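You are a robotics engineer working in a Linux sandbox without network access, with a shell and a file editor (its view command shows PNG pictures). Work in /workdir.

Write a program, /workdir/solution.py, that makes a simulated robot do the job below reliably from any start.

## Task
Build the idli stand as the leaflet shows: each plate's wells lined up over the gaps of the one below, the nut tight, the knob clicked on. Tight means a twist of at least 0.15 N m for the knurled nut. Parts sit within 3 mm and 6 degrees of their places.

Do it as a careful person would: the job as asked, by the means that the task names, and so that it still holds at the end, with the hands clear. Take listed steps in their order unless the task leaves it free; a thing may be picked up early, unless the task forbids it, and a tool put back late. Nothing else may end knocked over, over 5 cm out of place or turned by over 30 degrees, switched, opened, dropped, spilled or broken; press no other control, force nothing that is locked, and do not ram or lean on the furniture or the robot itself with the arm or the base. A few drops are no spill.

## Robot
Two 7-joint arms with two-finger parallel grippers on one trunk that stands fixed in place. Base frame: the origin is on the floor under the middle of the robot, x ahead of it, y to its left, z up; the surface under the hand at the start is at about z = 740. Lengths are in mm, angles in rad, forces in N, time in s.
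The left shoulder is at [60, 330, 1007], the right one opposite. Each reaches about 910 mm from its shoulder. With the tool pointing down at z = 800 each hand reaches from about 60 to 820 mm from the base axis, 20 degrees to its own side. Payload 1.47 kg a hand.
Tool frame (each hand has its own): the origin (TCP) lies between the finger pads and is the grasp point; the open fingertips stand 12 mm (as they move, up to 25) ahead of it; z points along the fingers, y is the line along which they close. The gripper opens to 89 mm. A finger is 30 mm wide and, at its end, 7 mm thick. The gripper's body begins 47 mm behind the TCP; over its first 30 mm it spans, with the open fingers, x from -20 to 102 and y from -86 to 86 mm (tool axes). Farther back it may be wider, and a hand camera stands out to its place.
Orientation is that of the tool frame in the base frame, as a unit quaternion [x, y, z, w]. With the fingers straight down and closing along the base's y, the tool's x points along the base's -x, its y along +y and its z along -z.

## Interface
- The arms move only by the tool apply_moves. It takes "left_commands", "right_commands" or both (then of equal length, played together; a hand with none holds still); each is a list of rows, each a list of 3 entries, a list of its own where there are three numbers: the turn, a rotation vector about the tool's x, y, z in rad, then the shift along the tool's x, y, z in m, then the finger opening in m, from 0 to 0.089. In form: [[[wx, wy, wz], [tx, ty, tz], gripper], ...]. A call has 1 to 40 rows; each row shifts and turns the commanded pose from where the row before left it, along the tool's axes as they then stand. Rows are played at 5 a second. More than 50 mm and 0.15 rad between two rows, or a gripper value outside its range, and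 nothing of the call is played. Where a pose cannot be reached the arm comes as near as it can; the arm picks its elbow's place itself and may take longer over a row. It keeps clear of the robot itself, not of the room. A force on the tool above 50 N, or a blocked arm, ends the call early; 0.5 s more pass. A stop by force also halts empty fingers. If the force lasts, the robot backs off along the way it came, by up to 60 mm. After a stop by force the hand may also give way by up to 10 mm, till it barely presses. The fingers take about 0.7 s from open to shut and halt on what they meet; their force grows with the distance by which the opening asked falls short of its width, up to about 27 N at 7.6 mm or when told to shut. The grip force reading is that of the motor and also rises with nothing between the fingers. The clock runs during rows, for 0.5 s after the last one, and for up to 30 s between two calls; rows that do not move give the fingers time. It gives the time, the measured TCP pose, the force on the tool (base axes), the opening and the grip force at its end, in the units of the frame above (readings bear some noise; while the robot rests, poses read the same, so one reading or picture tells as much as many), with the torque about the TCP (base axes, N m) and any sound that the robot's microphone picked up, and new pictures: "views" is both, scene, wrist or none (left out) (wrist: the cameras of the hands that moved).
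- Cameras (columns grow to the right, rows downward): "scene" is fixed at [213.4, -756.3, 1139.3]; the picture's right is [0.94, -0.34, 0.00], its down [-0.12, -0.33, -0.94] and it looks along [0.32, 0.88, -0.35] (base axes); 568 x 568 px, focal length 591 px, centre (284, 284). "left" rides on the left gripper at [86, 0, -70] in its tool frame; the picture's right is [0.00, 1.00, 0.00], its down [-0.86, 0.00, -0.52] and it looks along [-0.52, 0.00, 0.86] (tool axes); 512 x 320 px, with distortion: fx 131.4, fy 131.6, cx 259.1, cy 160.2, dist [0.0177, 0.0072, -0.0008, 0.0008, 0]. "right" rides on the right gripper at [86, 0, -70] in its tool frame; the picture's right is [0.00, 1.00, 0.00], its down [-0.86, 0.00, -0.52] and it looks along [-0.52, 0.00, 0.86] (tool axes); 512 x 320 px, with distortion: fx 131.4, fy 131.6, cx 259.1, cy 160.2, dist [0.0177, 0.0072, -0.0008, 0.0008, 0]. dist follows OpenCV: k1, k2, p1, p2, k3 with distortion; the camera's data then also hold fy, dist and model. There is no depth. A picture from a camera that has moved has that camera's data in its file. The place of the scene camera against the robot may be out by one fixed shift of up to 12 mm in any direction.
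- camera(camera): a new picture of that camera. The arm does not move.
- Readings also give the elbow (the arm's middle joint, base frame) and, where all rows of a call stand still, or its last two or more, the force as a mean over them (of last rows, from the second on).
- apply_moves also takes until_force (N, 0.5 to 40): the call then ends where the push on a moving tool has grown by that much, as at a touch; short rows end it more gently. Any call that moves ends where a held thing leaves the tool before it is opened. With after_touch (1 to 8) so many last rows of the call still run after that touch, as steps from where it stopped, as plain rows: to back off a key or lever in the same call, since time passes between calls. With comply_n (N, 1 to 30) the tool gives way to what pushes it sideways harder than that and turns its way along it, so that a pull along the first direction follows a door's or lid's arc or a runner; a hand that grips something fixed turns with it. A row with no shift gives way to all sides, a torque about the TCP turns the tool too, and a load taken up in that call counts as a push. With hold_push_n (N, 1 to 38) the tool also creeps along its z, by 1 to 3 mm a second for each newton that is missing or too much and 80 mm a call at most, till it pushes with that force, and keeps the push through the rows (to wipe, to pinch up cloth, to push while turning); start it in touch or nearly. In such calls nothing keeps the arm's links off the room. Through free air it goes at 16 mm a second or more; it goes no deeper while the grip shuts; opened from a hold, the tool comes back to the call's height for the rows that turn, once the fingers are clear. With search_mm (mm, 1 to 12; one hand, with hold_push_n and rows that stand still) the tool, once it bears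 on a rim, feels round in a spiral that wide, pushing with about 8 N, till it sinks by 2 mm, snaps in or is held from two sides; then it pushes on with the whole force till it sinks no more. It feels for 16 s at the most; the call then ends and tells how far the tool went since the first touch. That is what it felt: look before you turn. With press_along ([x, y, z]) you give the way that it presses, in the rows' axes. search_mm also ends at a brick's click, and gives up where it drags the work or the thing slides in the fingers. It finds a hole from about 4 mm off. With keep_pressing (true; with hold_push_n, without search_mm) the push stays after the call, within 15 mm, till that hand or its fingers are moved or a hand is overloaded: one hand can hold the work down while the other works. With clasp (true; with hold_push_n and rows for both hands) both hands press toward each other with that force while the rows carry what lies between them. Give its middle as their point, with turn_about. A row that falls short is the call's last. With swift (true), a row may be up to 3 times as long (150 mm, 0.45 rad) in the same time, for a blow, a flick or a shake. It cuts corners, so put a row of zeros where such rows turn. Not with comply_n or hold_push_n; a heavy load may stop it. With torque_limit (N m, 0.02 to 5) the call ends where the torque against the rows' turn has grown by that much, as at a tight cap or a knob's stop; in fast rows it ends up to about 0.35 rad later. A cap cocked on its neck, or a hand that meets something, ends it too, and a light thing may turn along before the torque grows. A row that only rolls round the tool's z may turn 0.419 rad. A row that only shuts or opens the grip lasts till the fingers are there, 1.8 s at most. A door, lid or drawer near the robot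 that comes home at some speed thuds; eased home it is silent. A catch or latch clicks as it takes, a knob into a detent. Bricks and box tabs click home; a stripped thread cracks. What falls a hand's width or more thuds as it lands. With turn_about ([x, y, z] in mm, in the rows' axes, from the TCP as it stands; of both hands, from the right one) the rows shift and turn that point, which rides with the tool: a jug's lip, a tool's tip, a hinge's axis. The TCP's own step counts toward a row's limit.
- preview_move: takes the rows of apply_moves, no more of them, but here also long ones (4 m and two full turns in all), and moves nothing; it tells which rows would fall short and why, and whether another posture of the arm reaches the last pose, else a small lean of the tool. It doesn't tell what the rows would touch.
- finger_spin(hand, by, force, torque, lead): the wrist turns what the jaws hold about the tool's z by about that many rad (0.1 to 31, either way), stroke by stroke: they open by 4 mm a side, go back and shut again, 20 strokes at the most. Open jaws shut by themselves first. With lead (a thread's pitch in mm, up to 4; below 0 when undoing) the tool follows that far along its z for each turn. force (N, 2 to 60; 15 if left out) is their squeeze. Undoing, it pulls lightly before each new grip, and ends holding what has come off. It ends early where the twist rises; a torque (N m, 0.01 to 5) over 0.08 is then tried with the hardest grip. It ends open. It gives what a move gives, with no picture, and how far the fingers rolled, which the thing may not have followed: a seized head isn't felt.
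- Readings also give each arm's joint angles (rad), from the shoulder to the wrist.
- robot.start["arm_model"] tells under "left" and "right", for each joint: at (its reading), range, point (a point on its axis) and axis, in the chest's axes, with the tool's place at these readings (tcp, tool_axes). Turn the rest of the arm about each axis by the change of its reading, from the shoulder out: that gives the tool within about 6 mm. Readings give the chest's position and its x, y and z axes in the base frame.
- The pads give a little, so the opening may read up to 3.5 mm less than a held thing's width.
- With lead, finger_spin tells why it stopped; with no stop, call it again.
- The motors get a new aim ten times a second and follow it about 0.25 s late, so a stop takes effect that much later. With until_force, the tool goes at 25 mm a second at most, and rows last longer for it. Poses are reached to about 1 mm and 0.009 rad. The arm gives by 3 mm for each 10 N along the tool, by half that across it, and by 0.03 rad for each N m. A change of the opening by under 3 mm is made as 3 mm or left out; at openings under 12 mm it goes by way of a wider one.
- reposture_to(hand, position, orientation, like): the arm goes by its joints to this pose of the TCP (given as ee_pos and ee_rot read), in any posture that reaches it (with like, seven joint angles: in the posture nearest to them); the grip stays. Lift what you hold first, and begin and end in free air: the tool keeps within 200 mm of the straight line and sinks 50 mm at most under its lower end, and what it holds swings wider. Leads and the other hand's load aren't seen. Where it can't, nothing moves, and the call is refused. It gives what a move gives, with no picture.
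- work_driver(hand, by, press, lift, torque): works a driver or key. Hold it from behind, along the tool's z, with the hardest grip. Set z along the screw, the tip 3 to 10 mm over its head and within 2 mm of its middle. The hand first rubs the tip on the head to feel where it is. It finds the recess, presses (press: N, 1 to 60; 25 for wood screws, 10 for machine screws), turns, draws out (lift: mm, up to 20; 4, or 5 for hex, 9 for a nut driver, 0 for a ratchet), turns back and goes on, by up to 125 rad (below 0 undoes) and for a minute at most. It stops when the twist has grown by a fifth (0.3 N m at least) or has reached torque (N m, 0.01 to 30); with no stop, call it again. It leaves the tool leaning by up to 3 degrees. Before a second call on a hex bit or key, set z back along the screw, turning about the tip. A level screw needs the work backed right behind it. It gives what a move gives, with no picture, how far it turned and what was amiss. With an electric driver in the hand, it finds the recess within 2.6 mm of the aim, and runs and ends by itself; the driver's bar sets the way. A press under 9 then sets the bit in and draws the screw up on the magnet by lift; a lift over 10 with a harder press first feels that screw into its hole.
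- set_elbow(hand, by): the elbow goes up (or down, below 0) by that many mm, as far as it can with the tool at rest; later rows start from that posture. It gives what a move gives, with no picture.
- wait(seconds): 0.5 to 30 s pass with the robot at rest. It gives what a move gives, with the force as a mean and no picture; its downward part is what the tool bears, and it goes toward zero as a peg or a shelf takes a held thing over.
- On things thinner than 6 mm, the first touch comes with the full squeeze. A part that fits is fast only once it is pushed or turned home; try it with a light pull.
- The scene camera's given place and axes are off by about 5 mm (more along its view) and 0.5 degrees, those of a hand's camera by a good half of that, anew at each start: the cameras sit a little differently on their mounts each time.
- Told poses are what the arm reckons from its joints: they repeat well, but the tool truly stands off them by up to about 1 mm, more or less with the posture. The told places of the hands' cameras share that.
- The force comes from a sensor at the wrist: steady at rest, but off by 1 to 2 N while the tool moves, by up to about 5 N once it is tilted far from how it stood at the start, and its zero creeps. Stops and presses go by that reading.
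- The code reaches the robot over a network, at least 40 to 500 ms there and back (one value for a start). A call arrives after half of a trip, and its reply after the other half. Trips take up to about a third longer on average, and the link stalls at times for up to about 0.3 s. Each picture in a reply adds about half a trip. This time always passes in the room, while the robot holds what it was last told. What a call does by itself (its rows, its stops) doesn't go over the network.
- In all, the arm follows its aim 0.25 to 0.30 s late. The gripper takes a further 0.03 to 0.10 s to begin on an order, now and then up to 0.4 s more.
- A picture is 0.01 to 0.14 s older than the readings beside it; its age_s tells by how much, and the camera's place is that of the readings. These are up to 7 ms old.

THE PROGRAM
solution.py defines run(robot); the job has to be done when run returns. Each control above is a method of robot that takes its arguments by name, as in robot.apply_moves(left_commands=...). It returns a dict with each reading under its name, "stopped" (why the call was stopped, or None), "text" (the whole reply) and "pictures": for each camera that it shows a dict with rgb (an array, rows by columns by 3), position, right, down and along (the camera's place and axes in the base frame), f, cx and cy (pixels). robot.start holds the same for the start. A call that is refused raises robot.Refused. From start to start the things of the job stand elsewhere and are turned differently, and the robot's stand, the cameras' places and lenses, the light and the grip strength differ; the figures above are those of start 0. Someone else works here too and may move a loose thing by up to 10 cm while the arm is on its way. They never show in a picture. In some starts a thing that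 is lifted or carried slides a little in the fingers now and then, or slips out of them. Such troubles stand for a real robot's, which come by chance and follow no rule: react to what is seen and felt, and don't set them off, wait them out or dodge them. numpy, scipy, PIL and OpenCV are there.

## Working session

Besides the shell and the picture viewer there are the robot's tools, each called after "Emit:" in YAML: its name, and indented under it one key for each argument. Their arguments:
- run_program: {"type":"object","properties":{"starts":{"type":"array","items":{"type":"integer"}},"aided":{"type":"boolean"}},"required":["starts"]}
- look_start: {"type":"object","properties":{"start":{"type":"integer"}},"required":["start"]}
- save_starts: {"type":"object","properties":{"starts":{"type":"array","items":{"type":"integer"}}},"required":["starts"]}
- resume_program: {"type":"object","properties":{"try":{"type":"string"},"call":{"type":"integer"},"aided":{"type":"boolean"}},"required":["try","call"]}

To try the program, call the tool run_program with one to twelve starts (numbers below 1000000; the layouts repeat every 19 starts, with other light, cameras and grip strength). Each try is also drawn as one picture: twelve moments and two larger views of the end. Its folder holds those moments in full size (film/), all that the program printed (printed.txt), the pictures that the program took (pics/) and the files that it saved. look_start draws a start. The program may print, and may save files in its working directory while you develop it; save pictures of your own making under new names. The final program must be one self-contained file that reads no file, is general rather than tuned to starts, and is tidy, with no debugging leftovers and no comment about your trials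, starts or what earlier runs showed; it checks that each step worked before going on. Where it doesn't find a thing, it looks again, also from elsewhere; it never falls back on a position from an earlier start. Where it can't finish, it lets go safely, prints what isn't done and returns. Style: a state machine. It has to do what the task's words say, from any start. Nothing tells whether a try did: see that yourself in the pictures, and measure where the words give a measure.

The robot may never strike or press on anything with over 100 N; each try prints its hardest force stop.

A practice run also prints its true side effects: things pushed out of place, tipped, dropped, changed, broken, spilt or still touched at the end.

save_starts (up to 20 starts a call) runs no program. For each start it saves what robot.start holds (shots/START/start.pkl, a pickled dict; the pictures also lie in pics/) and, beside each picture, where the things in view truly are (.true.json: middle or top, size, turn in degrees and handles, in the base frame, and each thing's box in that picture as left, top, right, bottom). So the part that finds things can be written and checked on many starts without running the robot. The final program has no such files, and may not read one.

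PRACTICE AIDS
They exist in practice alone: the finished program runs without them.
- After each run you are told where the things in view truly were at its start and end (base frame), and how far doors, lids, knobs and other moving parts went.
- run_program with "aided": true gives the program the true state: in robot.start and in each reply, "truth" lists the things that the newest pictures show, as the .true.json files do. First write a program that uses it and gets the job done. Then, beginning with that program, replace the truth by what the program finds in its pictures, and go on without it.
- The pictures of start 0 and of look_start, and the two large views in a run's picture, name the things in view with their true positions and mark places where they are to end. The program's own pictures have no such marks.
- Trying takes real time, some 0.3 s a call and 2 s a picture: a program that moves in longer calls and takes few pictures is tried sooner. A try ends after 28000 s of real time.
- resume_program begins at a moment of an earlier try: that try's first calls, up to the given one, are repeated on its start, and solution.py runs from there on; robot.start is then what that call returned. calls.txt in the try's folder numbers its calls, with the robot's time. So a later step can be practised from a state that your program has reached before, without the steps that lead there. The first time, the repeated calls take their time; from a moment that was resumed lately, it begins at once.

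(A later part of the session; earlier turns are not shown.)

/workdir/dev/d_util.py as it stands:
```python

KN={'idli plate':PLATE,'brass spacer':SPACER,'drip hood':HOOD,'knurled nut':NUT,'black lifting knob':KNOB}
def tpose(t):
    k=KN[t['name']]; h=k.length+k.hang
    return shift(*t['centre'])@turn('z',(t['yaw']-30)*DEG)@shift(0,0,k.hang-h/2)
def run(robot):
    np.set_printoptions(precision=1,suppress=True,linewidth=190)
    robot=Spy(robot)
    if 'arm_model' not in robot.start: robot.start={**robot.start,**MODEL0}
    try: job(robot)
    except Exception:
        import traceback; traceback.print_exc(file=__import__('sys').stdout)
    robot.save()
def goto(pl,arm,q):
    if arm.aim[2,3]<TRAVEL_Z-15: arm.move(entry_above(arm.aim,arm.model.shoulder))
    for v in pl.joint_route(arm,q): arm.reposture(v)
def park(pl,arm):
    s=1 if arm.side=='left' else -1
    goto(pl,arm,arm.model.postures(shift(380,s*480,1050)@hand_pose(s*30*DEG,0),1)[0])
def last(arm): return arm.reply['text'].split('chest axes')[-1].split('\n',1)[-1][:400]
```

View /tmp/a.png

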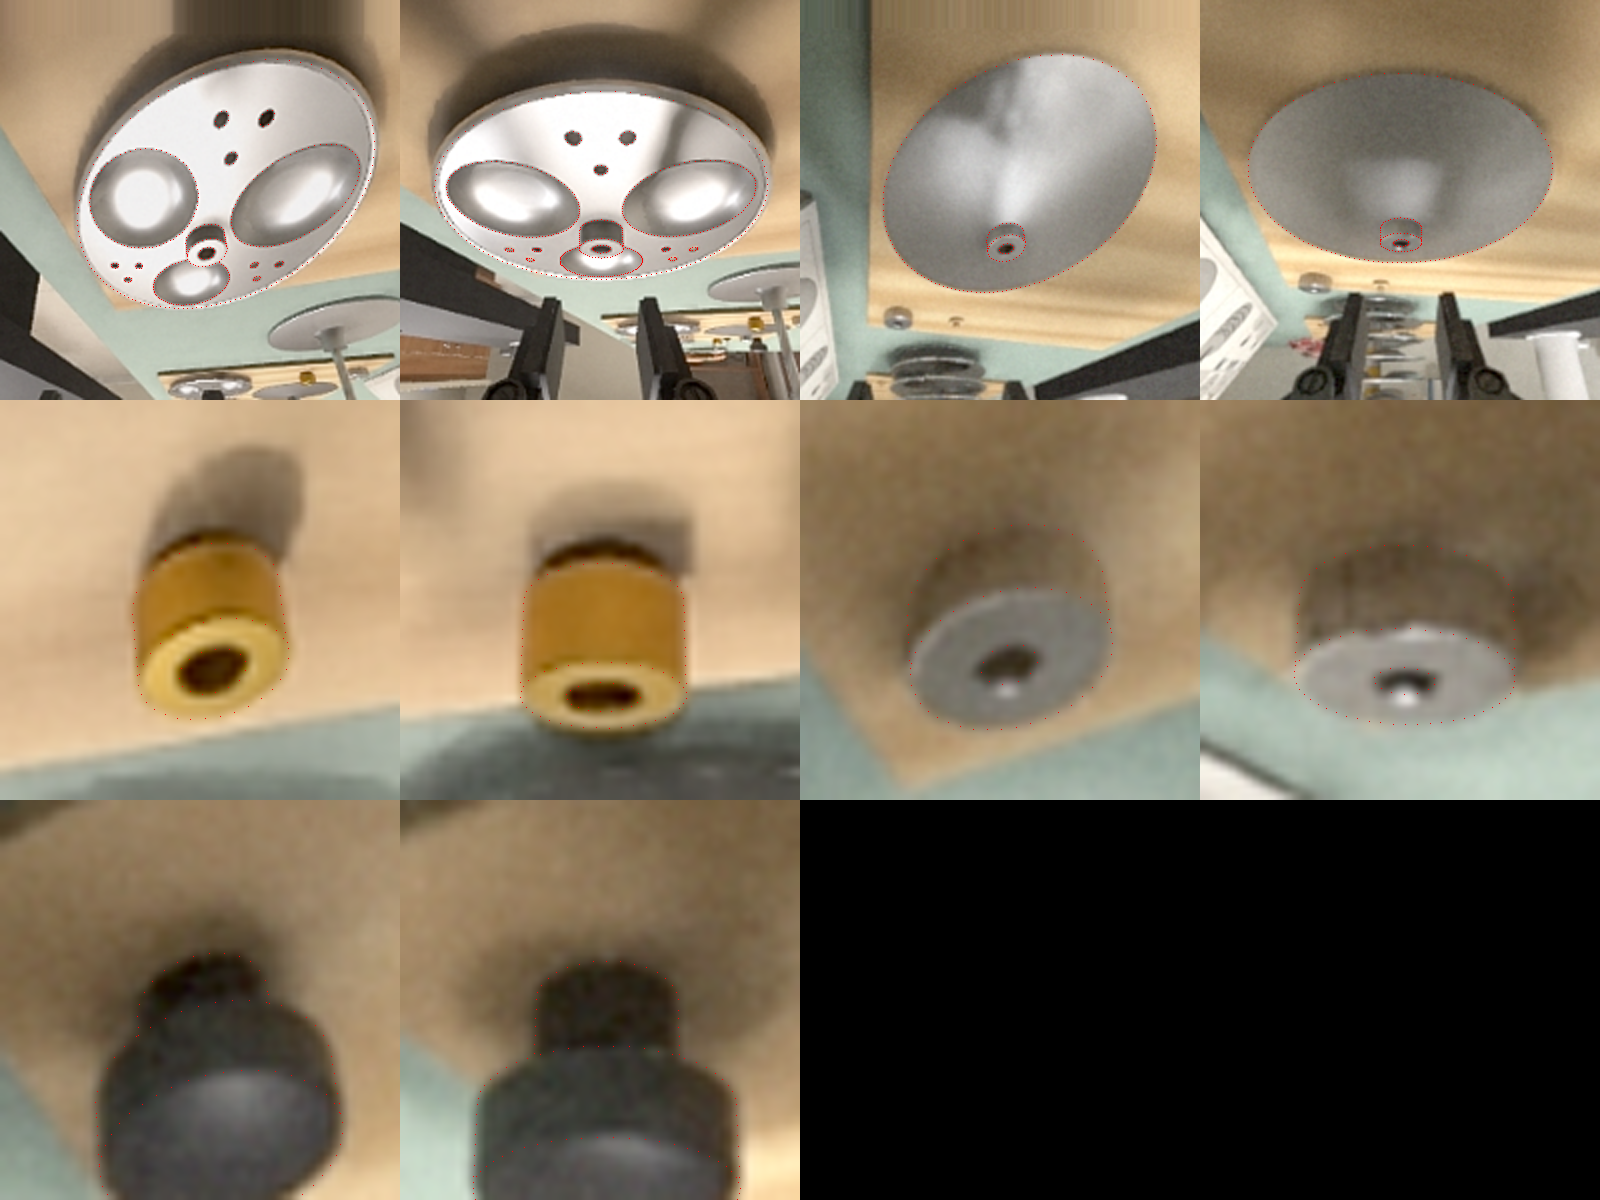

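```bash
cd /workdir; ls dev; wc -l dev/*.py; cat dev/build.sh
```

```text
base.py
build.sh
cam0.py
d_cam.py
d_job1.py
d_job2.py
d_job3.py
d_job4.py
d_job5.py
d_job6.py
d_log.py
d_model.py
d_util.py
e1.py
e2.py
e3.py
e4.py
kin0.py
m0_head.py
m1_arm.py
m2_hand.py
m3_fit.py
m3_shape.py
m3_view.py
m4_plan.py
mont.py
t_cal.py
t_cal2.py
t_cal3.py
t_col.py
t_ik.py
t_k.py
t_lib.py
t_log.py
t_p.py
t_shape.py
t_start.py
   46 dev/base.py
   23 dev/cam0.py
    3 dev/d_cam.py
   67 dev/d_job1.py
   66 dev/d_job2.py
   19 dev/d_job3.py
   47 dev/d_job4.py
   13 dev/d_job5.py
   17 dev/d_job6.py
   21 dev/d_log.py
    2 dev/d_model.py
   20 dev/d_util.py
   36 dev/e1.py
   18 dev/e2.py
   39 dev/e3.py
   27 dev/e4.py
   23 dev/kin0.py
  129 dev/m0_head.py
  116 dev/m1_arm.py
   95 dev/m2_hand.py
   80 dev/m3_fit.py
   48 dev/m3_shape.py
   61 dev/m3_view.py
  243 dev/m4_plan.py
   12 dev/mont.py
   29 dev/t_cal.py
   53 dev/t_cal2.py
   19 dev/t_cal3.py
   27 dev/t_col.py
   24 dev/t_ik.py
   15 dev/t_k.py
   37 dev/t_lib.py
   11 dev/t_log.py
   28 dev/t_p.py
   47 dev/t_shape.py
    7 dev/t_start.py
 1568 total
#!/bin/bash
cd /workdir/dev; cat m0_head.py m1_arm.py m3_view.py m3_fit.py m2_hand.py m4_plan.py d_log.py d_model.py d_util.py $1 > ../solution.py; python3 -m py_compile ../solution.py
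```

```bash
cd /workdir/dev; cat m0_head.py m1_arm.py
```

```text
"""Builds the idli stand: five plates and spacers in turn, the hood, the nut and the knob.

Lengths are in mm and angles in rad.  A pose is a 4 x 4 matrix in the base frame.  The frame
of a part has its z along the bore and its origin at the lower mouth of the bore.
"""
from dataclasses import dataclass, field

import cv2
import numpy as np
from scipy import ndimage, optimize
from scipy.spatial.transform import Rotation

DEG = np.pi / 180
UP = np.array([0.0, 0.0, 1.0])
SIDES = ("left", "right")

TABLE_Z = 740.0
BOARD_Z = 749.0
ROD_TOP = TABLE_Z + 184.0
ROD_RADIUS = 4.0
BOSS_Z = TABLE_Z + 26.0
FOOT_RADIUS = 58.0
LEAFLET_WIDTH, LEAFLET_HEIGHT, LEAFLET_LEAN = 420.0, 265.0, 33 * DEG


@dataclass(frozen=True)
class Kind:
    """The measures of one sort of part."""
    name: str
    radius: float       # of its widest outline
    width: float        # where the fingers take it
    length: float       # of the bore
    hang: float         # how far it reaches below the bore
    grip_z: float       # where the fingertips end


PLATE = Kind("plate", 68.0, 20.0, 11.0, 9.0, 3.0)
SPACER = Kind("spacer", 10.0, 20.0, 13.0, 0.0, 2.0)
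HOOD = Kind("hood", 68.0, 20.0, 11.0, 9.0, 4.0)
NUT = Kind("nut", 14.0, 28.0, 12.0, 0.0, 2.5)
KNOB = Kind("knob", 17.0, 34.0, 31.0, 0.0, 15.0)
STEPS = (PLATE, SPACER) * 5 + (HOOD, NUT, KNOB)


class Trouble(Exception):
    """A step did not work."""


# ------------------------------------------------------------------------------------ poses

def turn(axis, angle):
    """Rotation(s) about the x, y or z axis."""
    angle = np.asarray(angle, float)
    i, j = {"x": (1, 2), "y": (2, 0), "z": (0, 1)}[axis]
    out = np.tile(np.eye(4), angle.shape + (1, 1))
    out[..., i, i] = out[..., j, j] = np.cos(angle)
    out[..., j, i] = np.sin(angle)
    out[..., i, j] = -np.sin(angle)
    return out


def shift(x, y, z):
    out = np.eye(4)
    out[:3, 3] = x, y, z
    return out


def twist(step):
    """The pose for a shift (three numbers) and a rotation vector (three more)."""
    out = shift(*step[:3])
    out[:3, :3] = Rotation.from_rotvec(step[3:]).as_matrix()
    return out


def apply(pose, points):
    return np.asarray(points) @ np.swapaxes(pose[..., :3, :3], -1, -2) + pose[..., None, :3, 3]


def placed(pose, position):
    out = pose.copy()
    out[:3, 3] = position
    return out


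def unit(vectors):
    return vectors / np.maximum(np.linalg.norm(vectors, axis=-1, keepdims=True), 1e-9)


def wrap(angle, period=2 * np.pi):
    return (angle + period / 2) % period - period / 2


def tilt_of(pose):
    return np.arccos(np.clip(pose[2, 2], -1, 1))


def swing(start, end):
    """The least rotation that takes one direction into another."""
    axis = np.cross(start, end)
    return twist(np.r_[0, 0, 0, unit(axis) * np.arctan2(np.linalg.norm(axis), np.dot(start, end))])


def levelled(pose):
    return placed(swing(pose[:3, 2], UP) @ pose, pose[:3, 3])


def yaw_of(pose):
    level = levelled(pose)
    return np.arctan2(level[1, 0], level[0, 0])


def blend(start, end, count):
    """So many even steps from one pose to another, the first pose left out."""
    share = np.arange(1, count + 1)[:, None] / count
    spin = Rotation.from_matrix(start[:3, :3].T @ end[:3, :3]).as_rotvec()
    out = np.tile(np.eye(4), (count, 1, 1))
    out[:, :3, :3] = start[:3, :3] @ Rotation.from_rotvec(share * spin).as_matrix()
    out[:, :3, 3] = start[:3, 3] + share * (end[:3, 3] - start[:3, 3])
    return out


def hand_pose(facing, lean):
    """Fingers down, the camera behind them, their tips swung forward by lean."""
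    return turn("z", facing) @ turn("y", np.pi - lean)


def ring(radius, z, count):
    angle = np.arange(count) * 2 * np.pi / count
    return np.stack([radius * np.cos(angle), radius * np.sin(angle), np.full(count, z)], -1)


# ------------------------------------------------------------------------------------- arms

UPPER_ARM = np.array([52.5, 0.0, 293.0])
FOREARM = np.array([-77.5, 0.0, 342.5])
WRIST_OFFSET = np.array([-76.0, 0.0, 97.0])
FLANGE_TO_TOOL = shift(0, 0, 149.8) @ turn("z", np.pi)
STRAIGHT_ELBOW = np.arctan2(UPPER_ARM[0], UPPER_ARM[2]) - np.arctan2(FOREARM[0], FOREARM[2])
FINGER_HALF_WIDTH = 15.0


def finger_reach(opening):
    """How far the fingertips stand ahead of the tool's origin."""
    return np.interp(opening, (20, 30, 40, 60, 89), (25.5, 25.2, 24.3, 21.3, 12.6))


def gripper_balls(opening):
    """Balls (x, y, z, radius) that fill out the gripper, in its own axes."""
    tip, side = finger_reach(opening), opening / 2
    balls = []
    for sign in (-1, 1):
        for x in (-11.5, 0, 11.5):
            balls += [(x, sign * (side + 3.5), tip - z, 3.5) for z in (3.5, 12)]
        balls += [(x, sign * (side + 7), tip - z, 8) for x in (-8, 8) for z in (24, 42)]
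        balls += [(0, sign * (side + 38), -52, 13), (0, sign * 28, -70, 26), (0, sign * 18, -115, 36)]
    balls += [(-42, 0, -102, 19), (-42, 0, -120, 19), (88, 0, -84, 20), (60, 0, -115, 14), (0, 0, -170, 48)]
    return np.array(balls, float)


class Kinematics:
    """The model of one arm, for many postures at a time."""

    def __init__(self, start, side):
        model = start["arm_model"][side]
        self.shoulder = np.add(start["chest position"], model["point"][0])
        self.roll = np.sign(model["axis"][0][2])
        self.limits = np.array(model["range"])
        self.limits[3] = STRAIGHT_ELBOW + 0.1, self.limits[3, 1] - 0.1

    def frames(self, q):
        """The frames of the seven joints, and the tool's pose."""
        pose, joints = shift(*self.shoulder), []
        for i, link in enumerate((None, None, None, UPPER_ARM, FOREARM, None, WRIST_OFFSET)):
            if link is not None:
                pose = pose @ shift(*link)
            pose = pose @ (turn("y", q[..., i]) if i % 2 else turn("z", self.roll * q[..., i]))
            joints.append(pose)
        return np.stack(joints, -3), pose @ FLANGE_TO_TOOL

    def jacobian(self, joints, tool):
        axes = np.where(np.arange(7)[:, None] % 2, joints[..., :3, 1], self.roll * joints[..., :3, 2])
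        levers = (tool[..., None, :3, 3] - joints[..., :3, 3]) / 500
        return np.swapaxes(np.concatenate([np.cross(axes, levers), axes], -1), -1, -2)

    def postures(self, tool, count):
        """The easiest few postures that reach a pose."""
        q7 = np.tile(np.linspace(-2.9, 2.9, 59), 2)
        hand = tool @ np.linalg.inv(FLANGE_TO_TOOL) @ turn("z", -self.roll * q7) @ shift(*-WRIST_OFFSET)
        span = hand[:, :3, 3] - self.shoulder
        upper, fore = np.linalg.norm(UPPER_ARM), np.linalg.norm(FOREARM)
        with np.errstate(invalid="ignore", divide="ignore"):
            bend = np.arccos(((span ** 2).sum(1) - upper ** 2 - fore ** 2) / (2 * upper * fore))
            q4 = bend + STRAIGHT_ELBOW
            local = unit(UPPER_ARM @ turn("y", q4)[:, :3, :3] + FOREARM)
            seen = np.einsum("nji,nj->ni", hand[:, :3, :3], unit(span))
            spread = np.arccos(local[:, 2] / np.hypot(seen[:, 0], seen[:, 2]))
        q6 = wrap(np.repeat([1, -1], len(q7) // 2) * spread - np.arctan2(seen[:, 0], seen[:, 2]))
        before = hand @ turn("y", -q6)
        seen = np.einsum("nji,nj->ni", before[:, :3, :3], span)
        q5 = wrap(np.arctan2(local[:, 1], local[:, 0]) - np.arctan2(seen[:, 1], seen[:, 0]))
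        top = before @ turn("z", -q5) @ turn("y", -q4)
        q1, q3 = np.arctan2(top[:, 1, 2], top[:, 0, 2]), np.arctan2(top[:, 2, 1], -top[:, 2, 0])
        q2 = np.arccos(np.clip(top[:, 2, 2], -1, 1))
        flip = np.abs(q1) + np.abs(q3) > np.pi
        q = np.stack([self.roll * wrap(q1 + np.pi * flip), np.where(flip, -q2, q2),
                      self.roll * wrap(q3 + np.pi * flip), q4, self.roll * q5, q6, q7], -1)
        q = q[np.isfinite(q).all(1)]
        strain, best = self.strain(q), []
        for i in np.argsort(strain):
            if strain[i] < 1 and len(best) < count and all(np.abs(q[i] - b).max() > 0.4 for b in best):
                best.append(q[i])
        return best

    def follow(self, q, paths):
        """The postures along tool paths when the joints move least, and each path's worst miss."""
        track, miss = [], np.zeros(len(q))
        for goal in np.swapaxes(paths, 0, 1):
            for _ in range(3):
                joints, tool = self.frames(q)
                spin = np.cross(tool[:, :3, :3], goal[:, :3, :3], axis=1).sum(2) / 2
                error = np.hstack([(goal[:, :3, 3] - tool[:, :3, 3]) / 500, spin])
                jac = self.jacobian(joints, tool)
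                pull = np.linalg.solve(jac @ np.swapaxes(jac, 1, 2) + 1e-4 * np.eye(6), error[..., None])
                q = np.clip(q + (jac * pull).sum(1), *self.limits.T)
            track.append(q)
            miss = np.maximum(miss, np.linalg.norm(error, axis=1))
        return np.stack(track, 1), miss

    def strain(self, q):
        """About 0 in an easy posture; 1 at a joint's end, a singularity or a low elbow."""
        joints, tool = self.frames(q)
        margin = np.minimum(q - self.limits[:, 0], self.limits[:, 1] - q).min(-1)
        jac = self.jacobian(joints, tool)
        weakest = np.sqrt(np.abs(np.linalg.eigvalsh(jac @ np.swapaxes(jac, -1, -2))[..., 0]))
        span = unit(joints[..., 4, :3, 3] - self.shoulder)
        upright = (unit(np.cross(span, joints[..., 3, :3, 3] - self.shoulder)) * unit(np.cross(span, UP))).sum(-1)
        return (np.maximum(0, (0.5 - margin) / 0.46) ** 2 + np.maximum(0, (0.2 - weakest) / 0.17) ** 2
                + 0.8 * (1 - upright))

    def link_balls(self, q):
        """The middles of balls of radius 65 that fill out the forearm and the wrist."""
        joints, _ = self.frames(q)
        elbow, wrist, flange = (joints[..., i, :3, 3] for i in (3, 4, 6))
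        return np.stack([elbow, flange, (wrist + flange) / 2]
                        + [wrist + share * (elbow - wrist) for share in (0, 0.2, 0.4, 0.7)], -2)
```

```bash
cd /workdir/dev; cat m3_view.py m3_fit.py m3_shape.py
```

```text
# ---------------------------------------------------------------------------------- pictures

MOUNT = shift(86, 0, -69.5) @ turn("y", -31.15 * DEG) @ turn("z", np.pi / 2)

# Edges of the open gripper as its camera sees them: two ends in the tool's axes, for the side y > 0.
GRIPPER_EDGES = np.array([
    [(-14.6, 44.4, 6.0), (-14.6, 44.4, -20.0)],
    [(10.0, 44.5, 12.1), (-10.0, 44.5, 12.1)],
    [(14.9, 51.5, -2.0), (14.9, 51.5, 9.0)],
    [(14.4, 46.8, 11.9), (14.4, 49.0, 11.9)],
    [(7.3, 67.4, -35.9), (7.6, 74.1, -43.1)],
    [(24.2, 1.3, -45.6), (23.9, 18.0, -45.5)]])


def gripper_mask(opening, project, shape):
    """The pixels in which the gripper hides the room."""
    mask = np.zeros(shape, np.uint8)
    side, tip = opening / 2, finger_reach(opening)
    finger = [(x, y, z) for x in (-16, 16) for y, z in
              ((side - 1, tip + 1), (side + 8, tip + 1), (side - 1, tip - 42), (side + 11, tip - 42))]
    link = [(x, y, z) for x in (-16, 20) for y, z in
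            ((side, tip - 40), (side + 28, tip - 44), (side + 34, tip - 70), (50, -85), (10, -70))]
    body = [(x, y, z) for x in (0, 26) for y, z in ((0, -45), (45, -45), (45, -75), (0, -75))]
    for corners in (finger, link, body):
        for sign in (1, -1):
            pixels = project(np.multiply(corners, (1, sign, 1))).clip(-2000, 2000)
            cv2.fillConvexPoly(mask, cv2.convexHull(np.round(pixels).astype(np.int32)), 1)
    return mask


class View:
    """One picture of a hand camera, and where it was taken from."""

    def __init__(self, picture, tool, mount, opening):
        self.tool, self.pose, self.opening = tool, tool @ mount, opening
        self.rgb = cv2.GaussianBlur(picture["rgb"].astype(np.float32), (0, 0), 0.6)
        self.focal = np.array([picture["f"], picture["fy"]])
        self.centre = np.array([picture["cx"], picture["cy"]])
        self.distortion = picture["dist"]
        hidden = gripper_mask(opening, lambda points: self.project(apply(tool, points)), self.rgb.shape[:2])
        self.open = (1 - hidden).astype(np.float32)

    @property
    def eye(self):
        return self.pose[:3, 3]

    def project(self, points):
        local = (points - self.eye) @ self.pose[:3, :3]
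        x, y = np.moveaxis(np.clip(local[..., :2] / np.maximum(local[..., 2:], 1e-3), -4, 4), -1, 0)
        k1, k2, p1, p2, k3 = self.distortion
        r2 = x * x + y * y
        gain = 1 + r2 * (k1 + r2 * (k2 + r2 * k3))
        return self.centre + self.focal * np.stack([x * gain + 2 * p1 * x * y + p2 * (r2 + 2 * x * x),
                                                    y * gain + 2 * p2 * x * y + p1 * (r2 + 2 * y * y)], -1)


def sample(image, pixels):
    """The values of an image at a grid of pixels; zero outside it."""
    return cv2.remap(image, pixels.astype(np.float32), None, cv2.INTER_LINEAR, borderMode=cv2.BORDER_CONSTANT)


# ------------------------------------------------------------------------- fitting outlines

OPPONENT = np.array([[0.33, 0.33, 0.33], [0.9, -0.9, 0.0], [0.0, -0.7, 0.7]], np.float32).T
PIXEL_STEP = 0.5


class Edges:
    """The edges that a picture shows across an outline, within some pixels of it."""

    def __init__(self, view, pose, outline, reach):
        points, tangents = outline(apply(np.linalg.inv(pose), [view.eye])[0])
        pixels = view.project(apply(pose, points))
        along = unit(view.project(apply(pose, points + 0.1 * tangents)) - pixels)
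        normal = along[:, ::-1] * [1, -1]
        self.offsets = np.arange(-reach, reach + 0.01, PIXEL_STEP)
        line = pixels[:, None] + np.arange(-reach - 1, reach + 1.01, PIXEL_STEP)[:, None] * normal[:, None]
        colour = sum(sample(view.rgb, line + step * along[:, None]) for step in (-0.8, 0, 0.8)) / 3
        slope = np.linalg.norm((colour[:, 2:] - colour[:, :-2]) @ OPPONENT, axis=2)
        slope /= colour.mean((1, 2))[:, None] + 25
        before, here, after = slope[:, :-2], slope[:, 1:-1], slope[:, 2:]
        in_sight = ndimage.minimum_filter1d(sample(view.open, line), 5)[:, 2:-2] > 0.99
        peaks = in_sight & (here > before) & (here >= after)
        seen = in_sight[:, len(self.offsets) // 2]
        moves = np.array([view.project(apply(pose @ twist(step), points)) - pixels for step in 1e-3 * np.eye(6)])
        self.strength = (peaks * here ** 2 / (here ** 2 + 0.05 ** 2))[seen]
        self.weight = (peaks * np.sqrt(here))[seen]
        self.places = (self.offsets + PIXEL_STEP * (after - before) / np.maximum(4 * here - 2 * before - 2 * after, 1e-6))[seen]
        self.jacobian = 1e3 * (moves * normal).sum(2).T[seen]
        self.pixels, self.normal = pixels[seen], normal[seen]

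    def nearest(self, tolerance):
        """For each point of the outline, the offset of its edge and how far that can be trusted."""
        closeness = np.exp(-0.5 * np.clip(self.places / tolerance, -9, 9) ** 2)
        best = np.arange(len(closeness)), (closeness * self.strength * self.weight).argmax(1)
        trust = (closeness * self.strength)[best]
        return self.places[best] * (trust > 0), trust


def likeliest_step(edges, spread):
    """The change of pose that puts an outline on the most edges, by narrowing random draws."""
    table = ndimage.gaussian_filter1d(np.vstack([e.strength for e in edges]), 0.9 / PIXEL_STEP, mode="constant")
    table = np.pad(table, ((0, 0), (1, 1)))
    jacobian = np.vstack([e.jacobian for e in edges]) / PIXEL_STEP
    dice, rows = np.random.default_rng(0), np.arange(len(table))
    best = np.zeros((1, 6))
    for scale in (1, 0.4, 0.2, 0.1):
        steps = np.vstack([best, best[dice.integers(len(best), size=1500)] + scale * spread * dice.normal(size=(1500, 6))])
        columns = np.clip(np.rint(steps @ jacobian.T).astype(int) + table.shape[1] // 2, 0, table.shape[1] - 1)
        score = table[rows, columns].mean(1) - 0.0008 * ((steps / np.maximum(spread, 1e-9)) ** 2).sum(1)
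        best = steps[np.argsort(-score)[:40]]
    return best[0]


def fit(outline, pose, views, spread):
    """The pose near a guess at which an outline lies on edges, and for each view the share that does.

    spread tells how far the guess may be out along and about its own axes."""
    spread, moved = np.asarray(spread, float), np.zeros(6)
    for scale, reach in ((1, 14), (0.35, 6)):
        edges = [Edges(view, pose, outline, reach) for view in views]
        if sum(len(e.jacobian) for e in edges) < 10:
            return pose, np.zeros(len(views))
        step = likeliest_step(edges, scale * spread)
        pose, moved = pose @ twist(step), moved + step
    for tolerance in (1.2, 1.0, 0.8, 0.8):
        edges = [Edges(view, pose, outline, 3) for view in views]
        offset, trust = map(np.concatenate, zip(*[e.nearest(tolerance) for e in edges]))
        jacobian = np.vstack([e.jacobian for e in edges]) * spread
        weighted = jacobian.T * trust / 0.7 ** 2
        step = spread * np.linalg.solve(weighted @ jacobian + np.eye(6), weighted @ offset - moved / np.maximum(spread, 1e-9))
        pose, moved = pose @ twist(step), moved + step
    return pose, np.array([e.nearest(1.0)[1].sum() / (len(e.jacobian) + 3) for e in edges])


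def segments(ends, spacing):
    """Points along straight edges, and their directions."""
    pieces = [np.linspace(a, b, int(np.linalg.norm(b - a) / spacing) + 2) for a, b in ends]
    return np.vstack(pieces), np.vstack([np.tile(unit(p[-1] - p[0]), (len(p), 1)) for p in pieces])


@dataclass(frozen=True)
class Shape:
    """A solid round the z axis, as far as it makes edges in a picture."""
    cylinders: tuple            # (radius, bottom, top)
    circles: tuple = ()         # (distance from the axis, direction, z, radius) of holes and wells
    bead: tuple = ()            # (radius, z, half the thickness) of a rolled rim

    def hides(self, points, eye):
        rays = eye - points
        nearest = -(points[:, :2] * rays[:, :2]).sum(1) / np.maximum((rays[:, :2] ** 2).sum(1), 1e-9)
        hidden = np.zeros(len(points), bool)
        for radius, bottom, top in self.cylinders:
            enter, leave = np.sort(np.clip((np.array([[bottom + 0.1], [top - 0.1]]) - points[:, 2])
                                           / (rays[:, 2] + 1e-9), 0, 1), 0)
            passing = points + np.clip(nearest, enter, leave)[:, None] * rays
            hidden |= (leave > enter) & (np.hypot(passing[:, 0], passing[:, 1]) < radius - 0.05)
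        return hidden

    def contours(self, eye):
        """Points of all edges, hidden or not, and their directions."""
        spacing = max(np.linalg.norm(eye) / 100, 1.0)

        def circle(radius, z):
            points = ring(radius, z, int(np.clip(5 * np.ceil(radius) / spacing, 8, 120)))
            return points, unit(np.cross(UP, points))

        pieces = []
        for radius, bottom, top in self.cylinders:
            pieces += [circle(radius, z) for z in ((top,) if top - bottom < 1 else (bottom, top))]
            if top - bottom > 4:
                spread = np.arccos(radius / max(np.hypot(*eye[:2]), radius))
                sides = turn("z", np.arctan2(eye[1], eye[0]) + np.array([spread, -spread]))
                pieces.append(segments(apply(sides, [(radius, 0, bottom + 1.5), (radius, 0, top - 1.5)]), spacing))
        for distance, direction, z, radius in self.circles:
            points, tangents = circle(radius, z)
            pieces.append((points + distance * turn("z", direction)[:3, 0], tangents))
        if self.bead:
            points, tangents = circle(*self.bead[:2])
            outward = unit(np.cross(tangents, eye - points)) * np.sign(eye[2])
            pieces.append((points + self.bead[2] * outward, tangents))
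        return tuple(map(np.vstack, zip(*pieces)))

    def __call__(self, eye):
        points, tangents = self.contours(eye)
        seen = ~self.hides(points, eye)
        return points[seen], tangents[seen]
```

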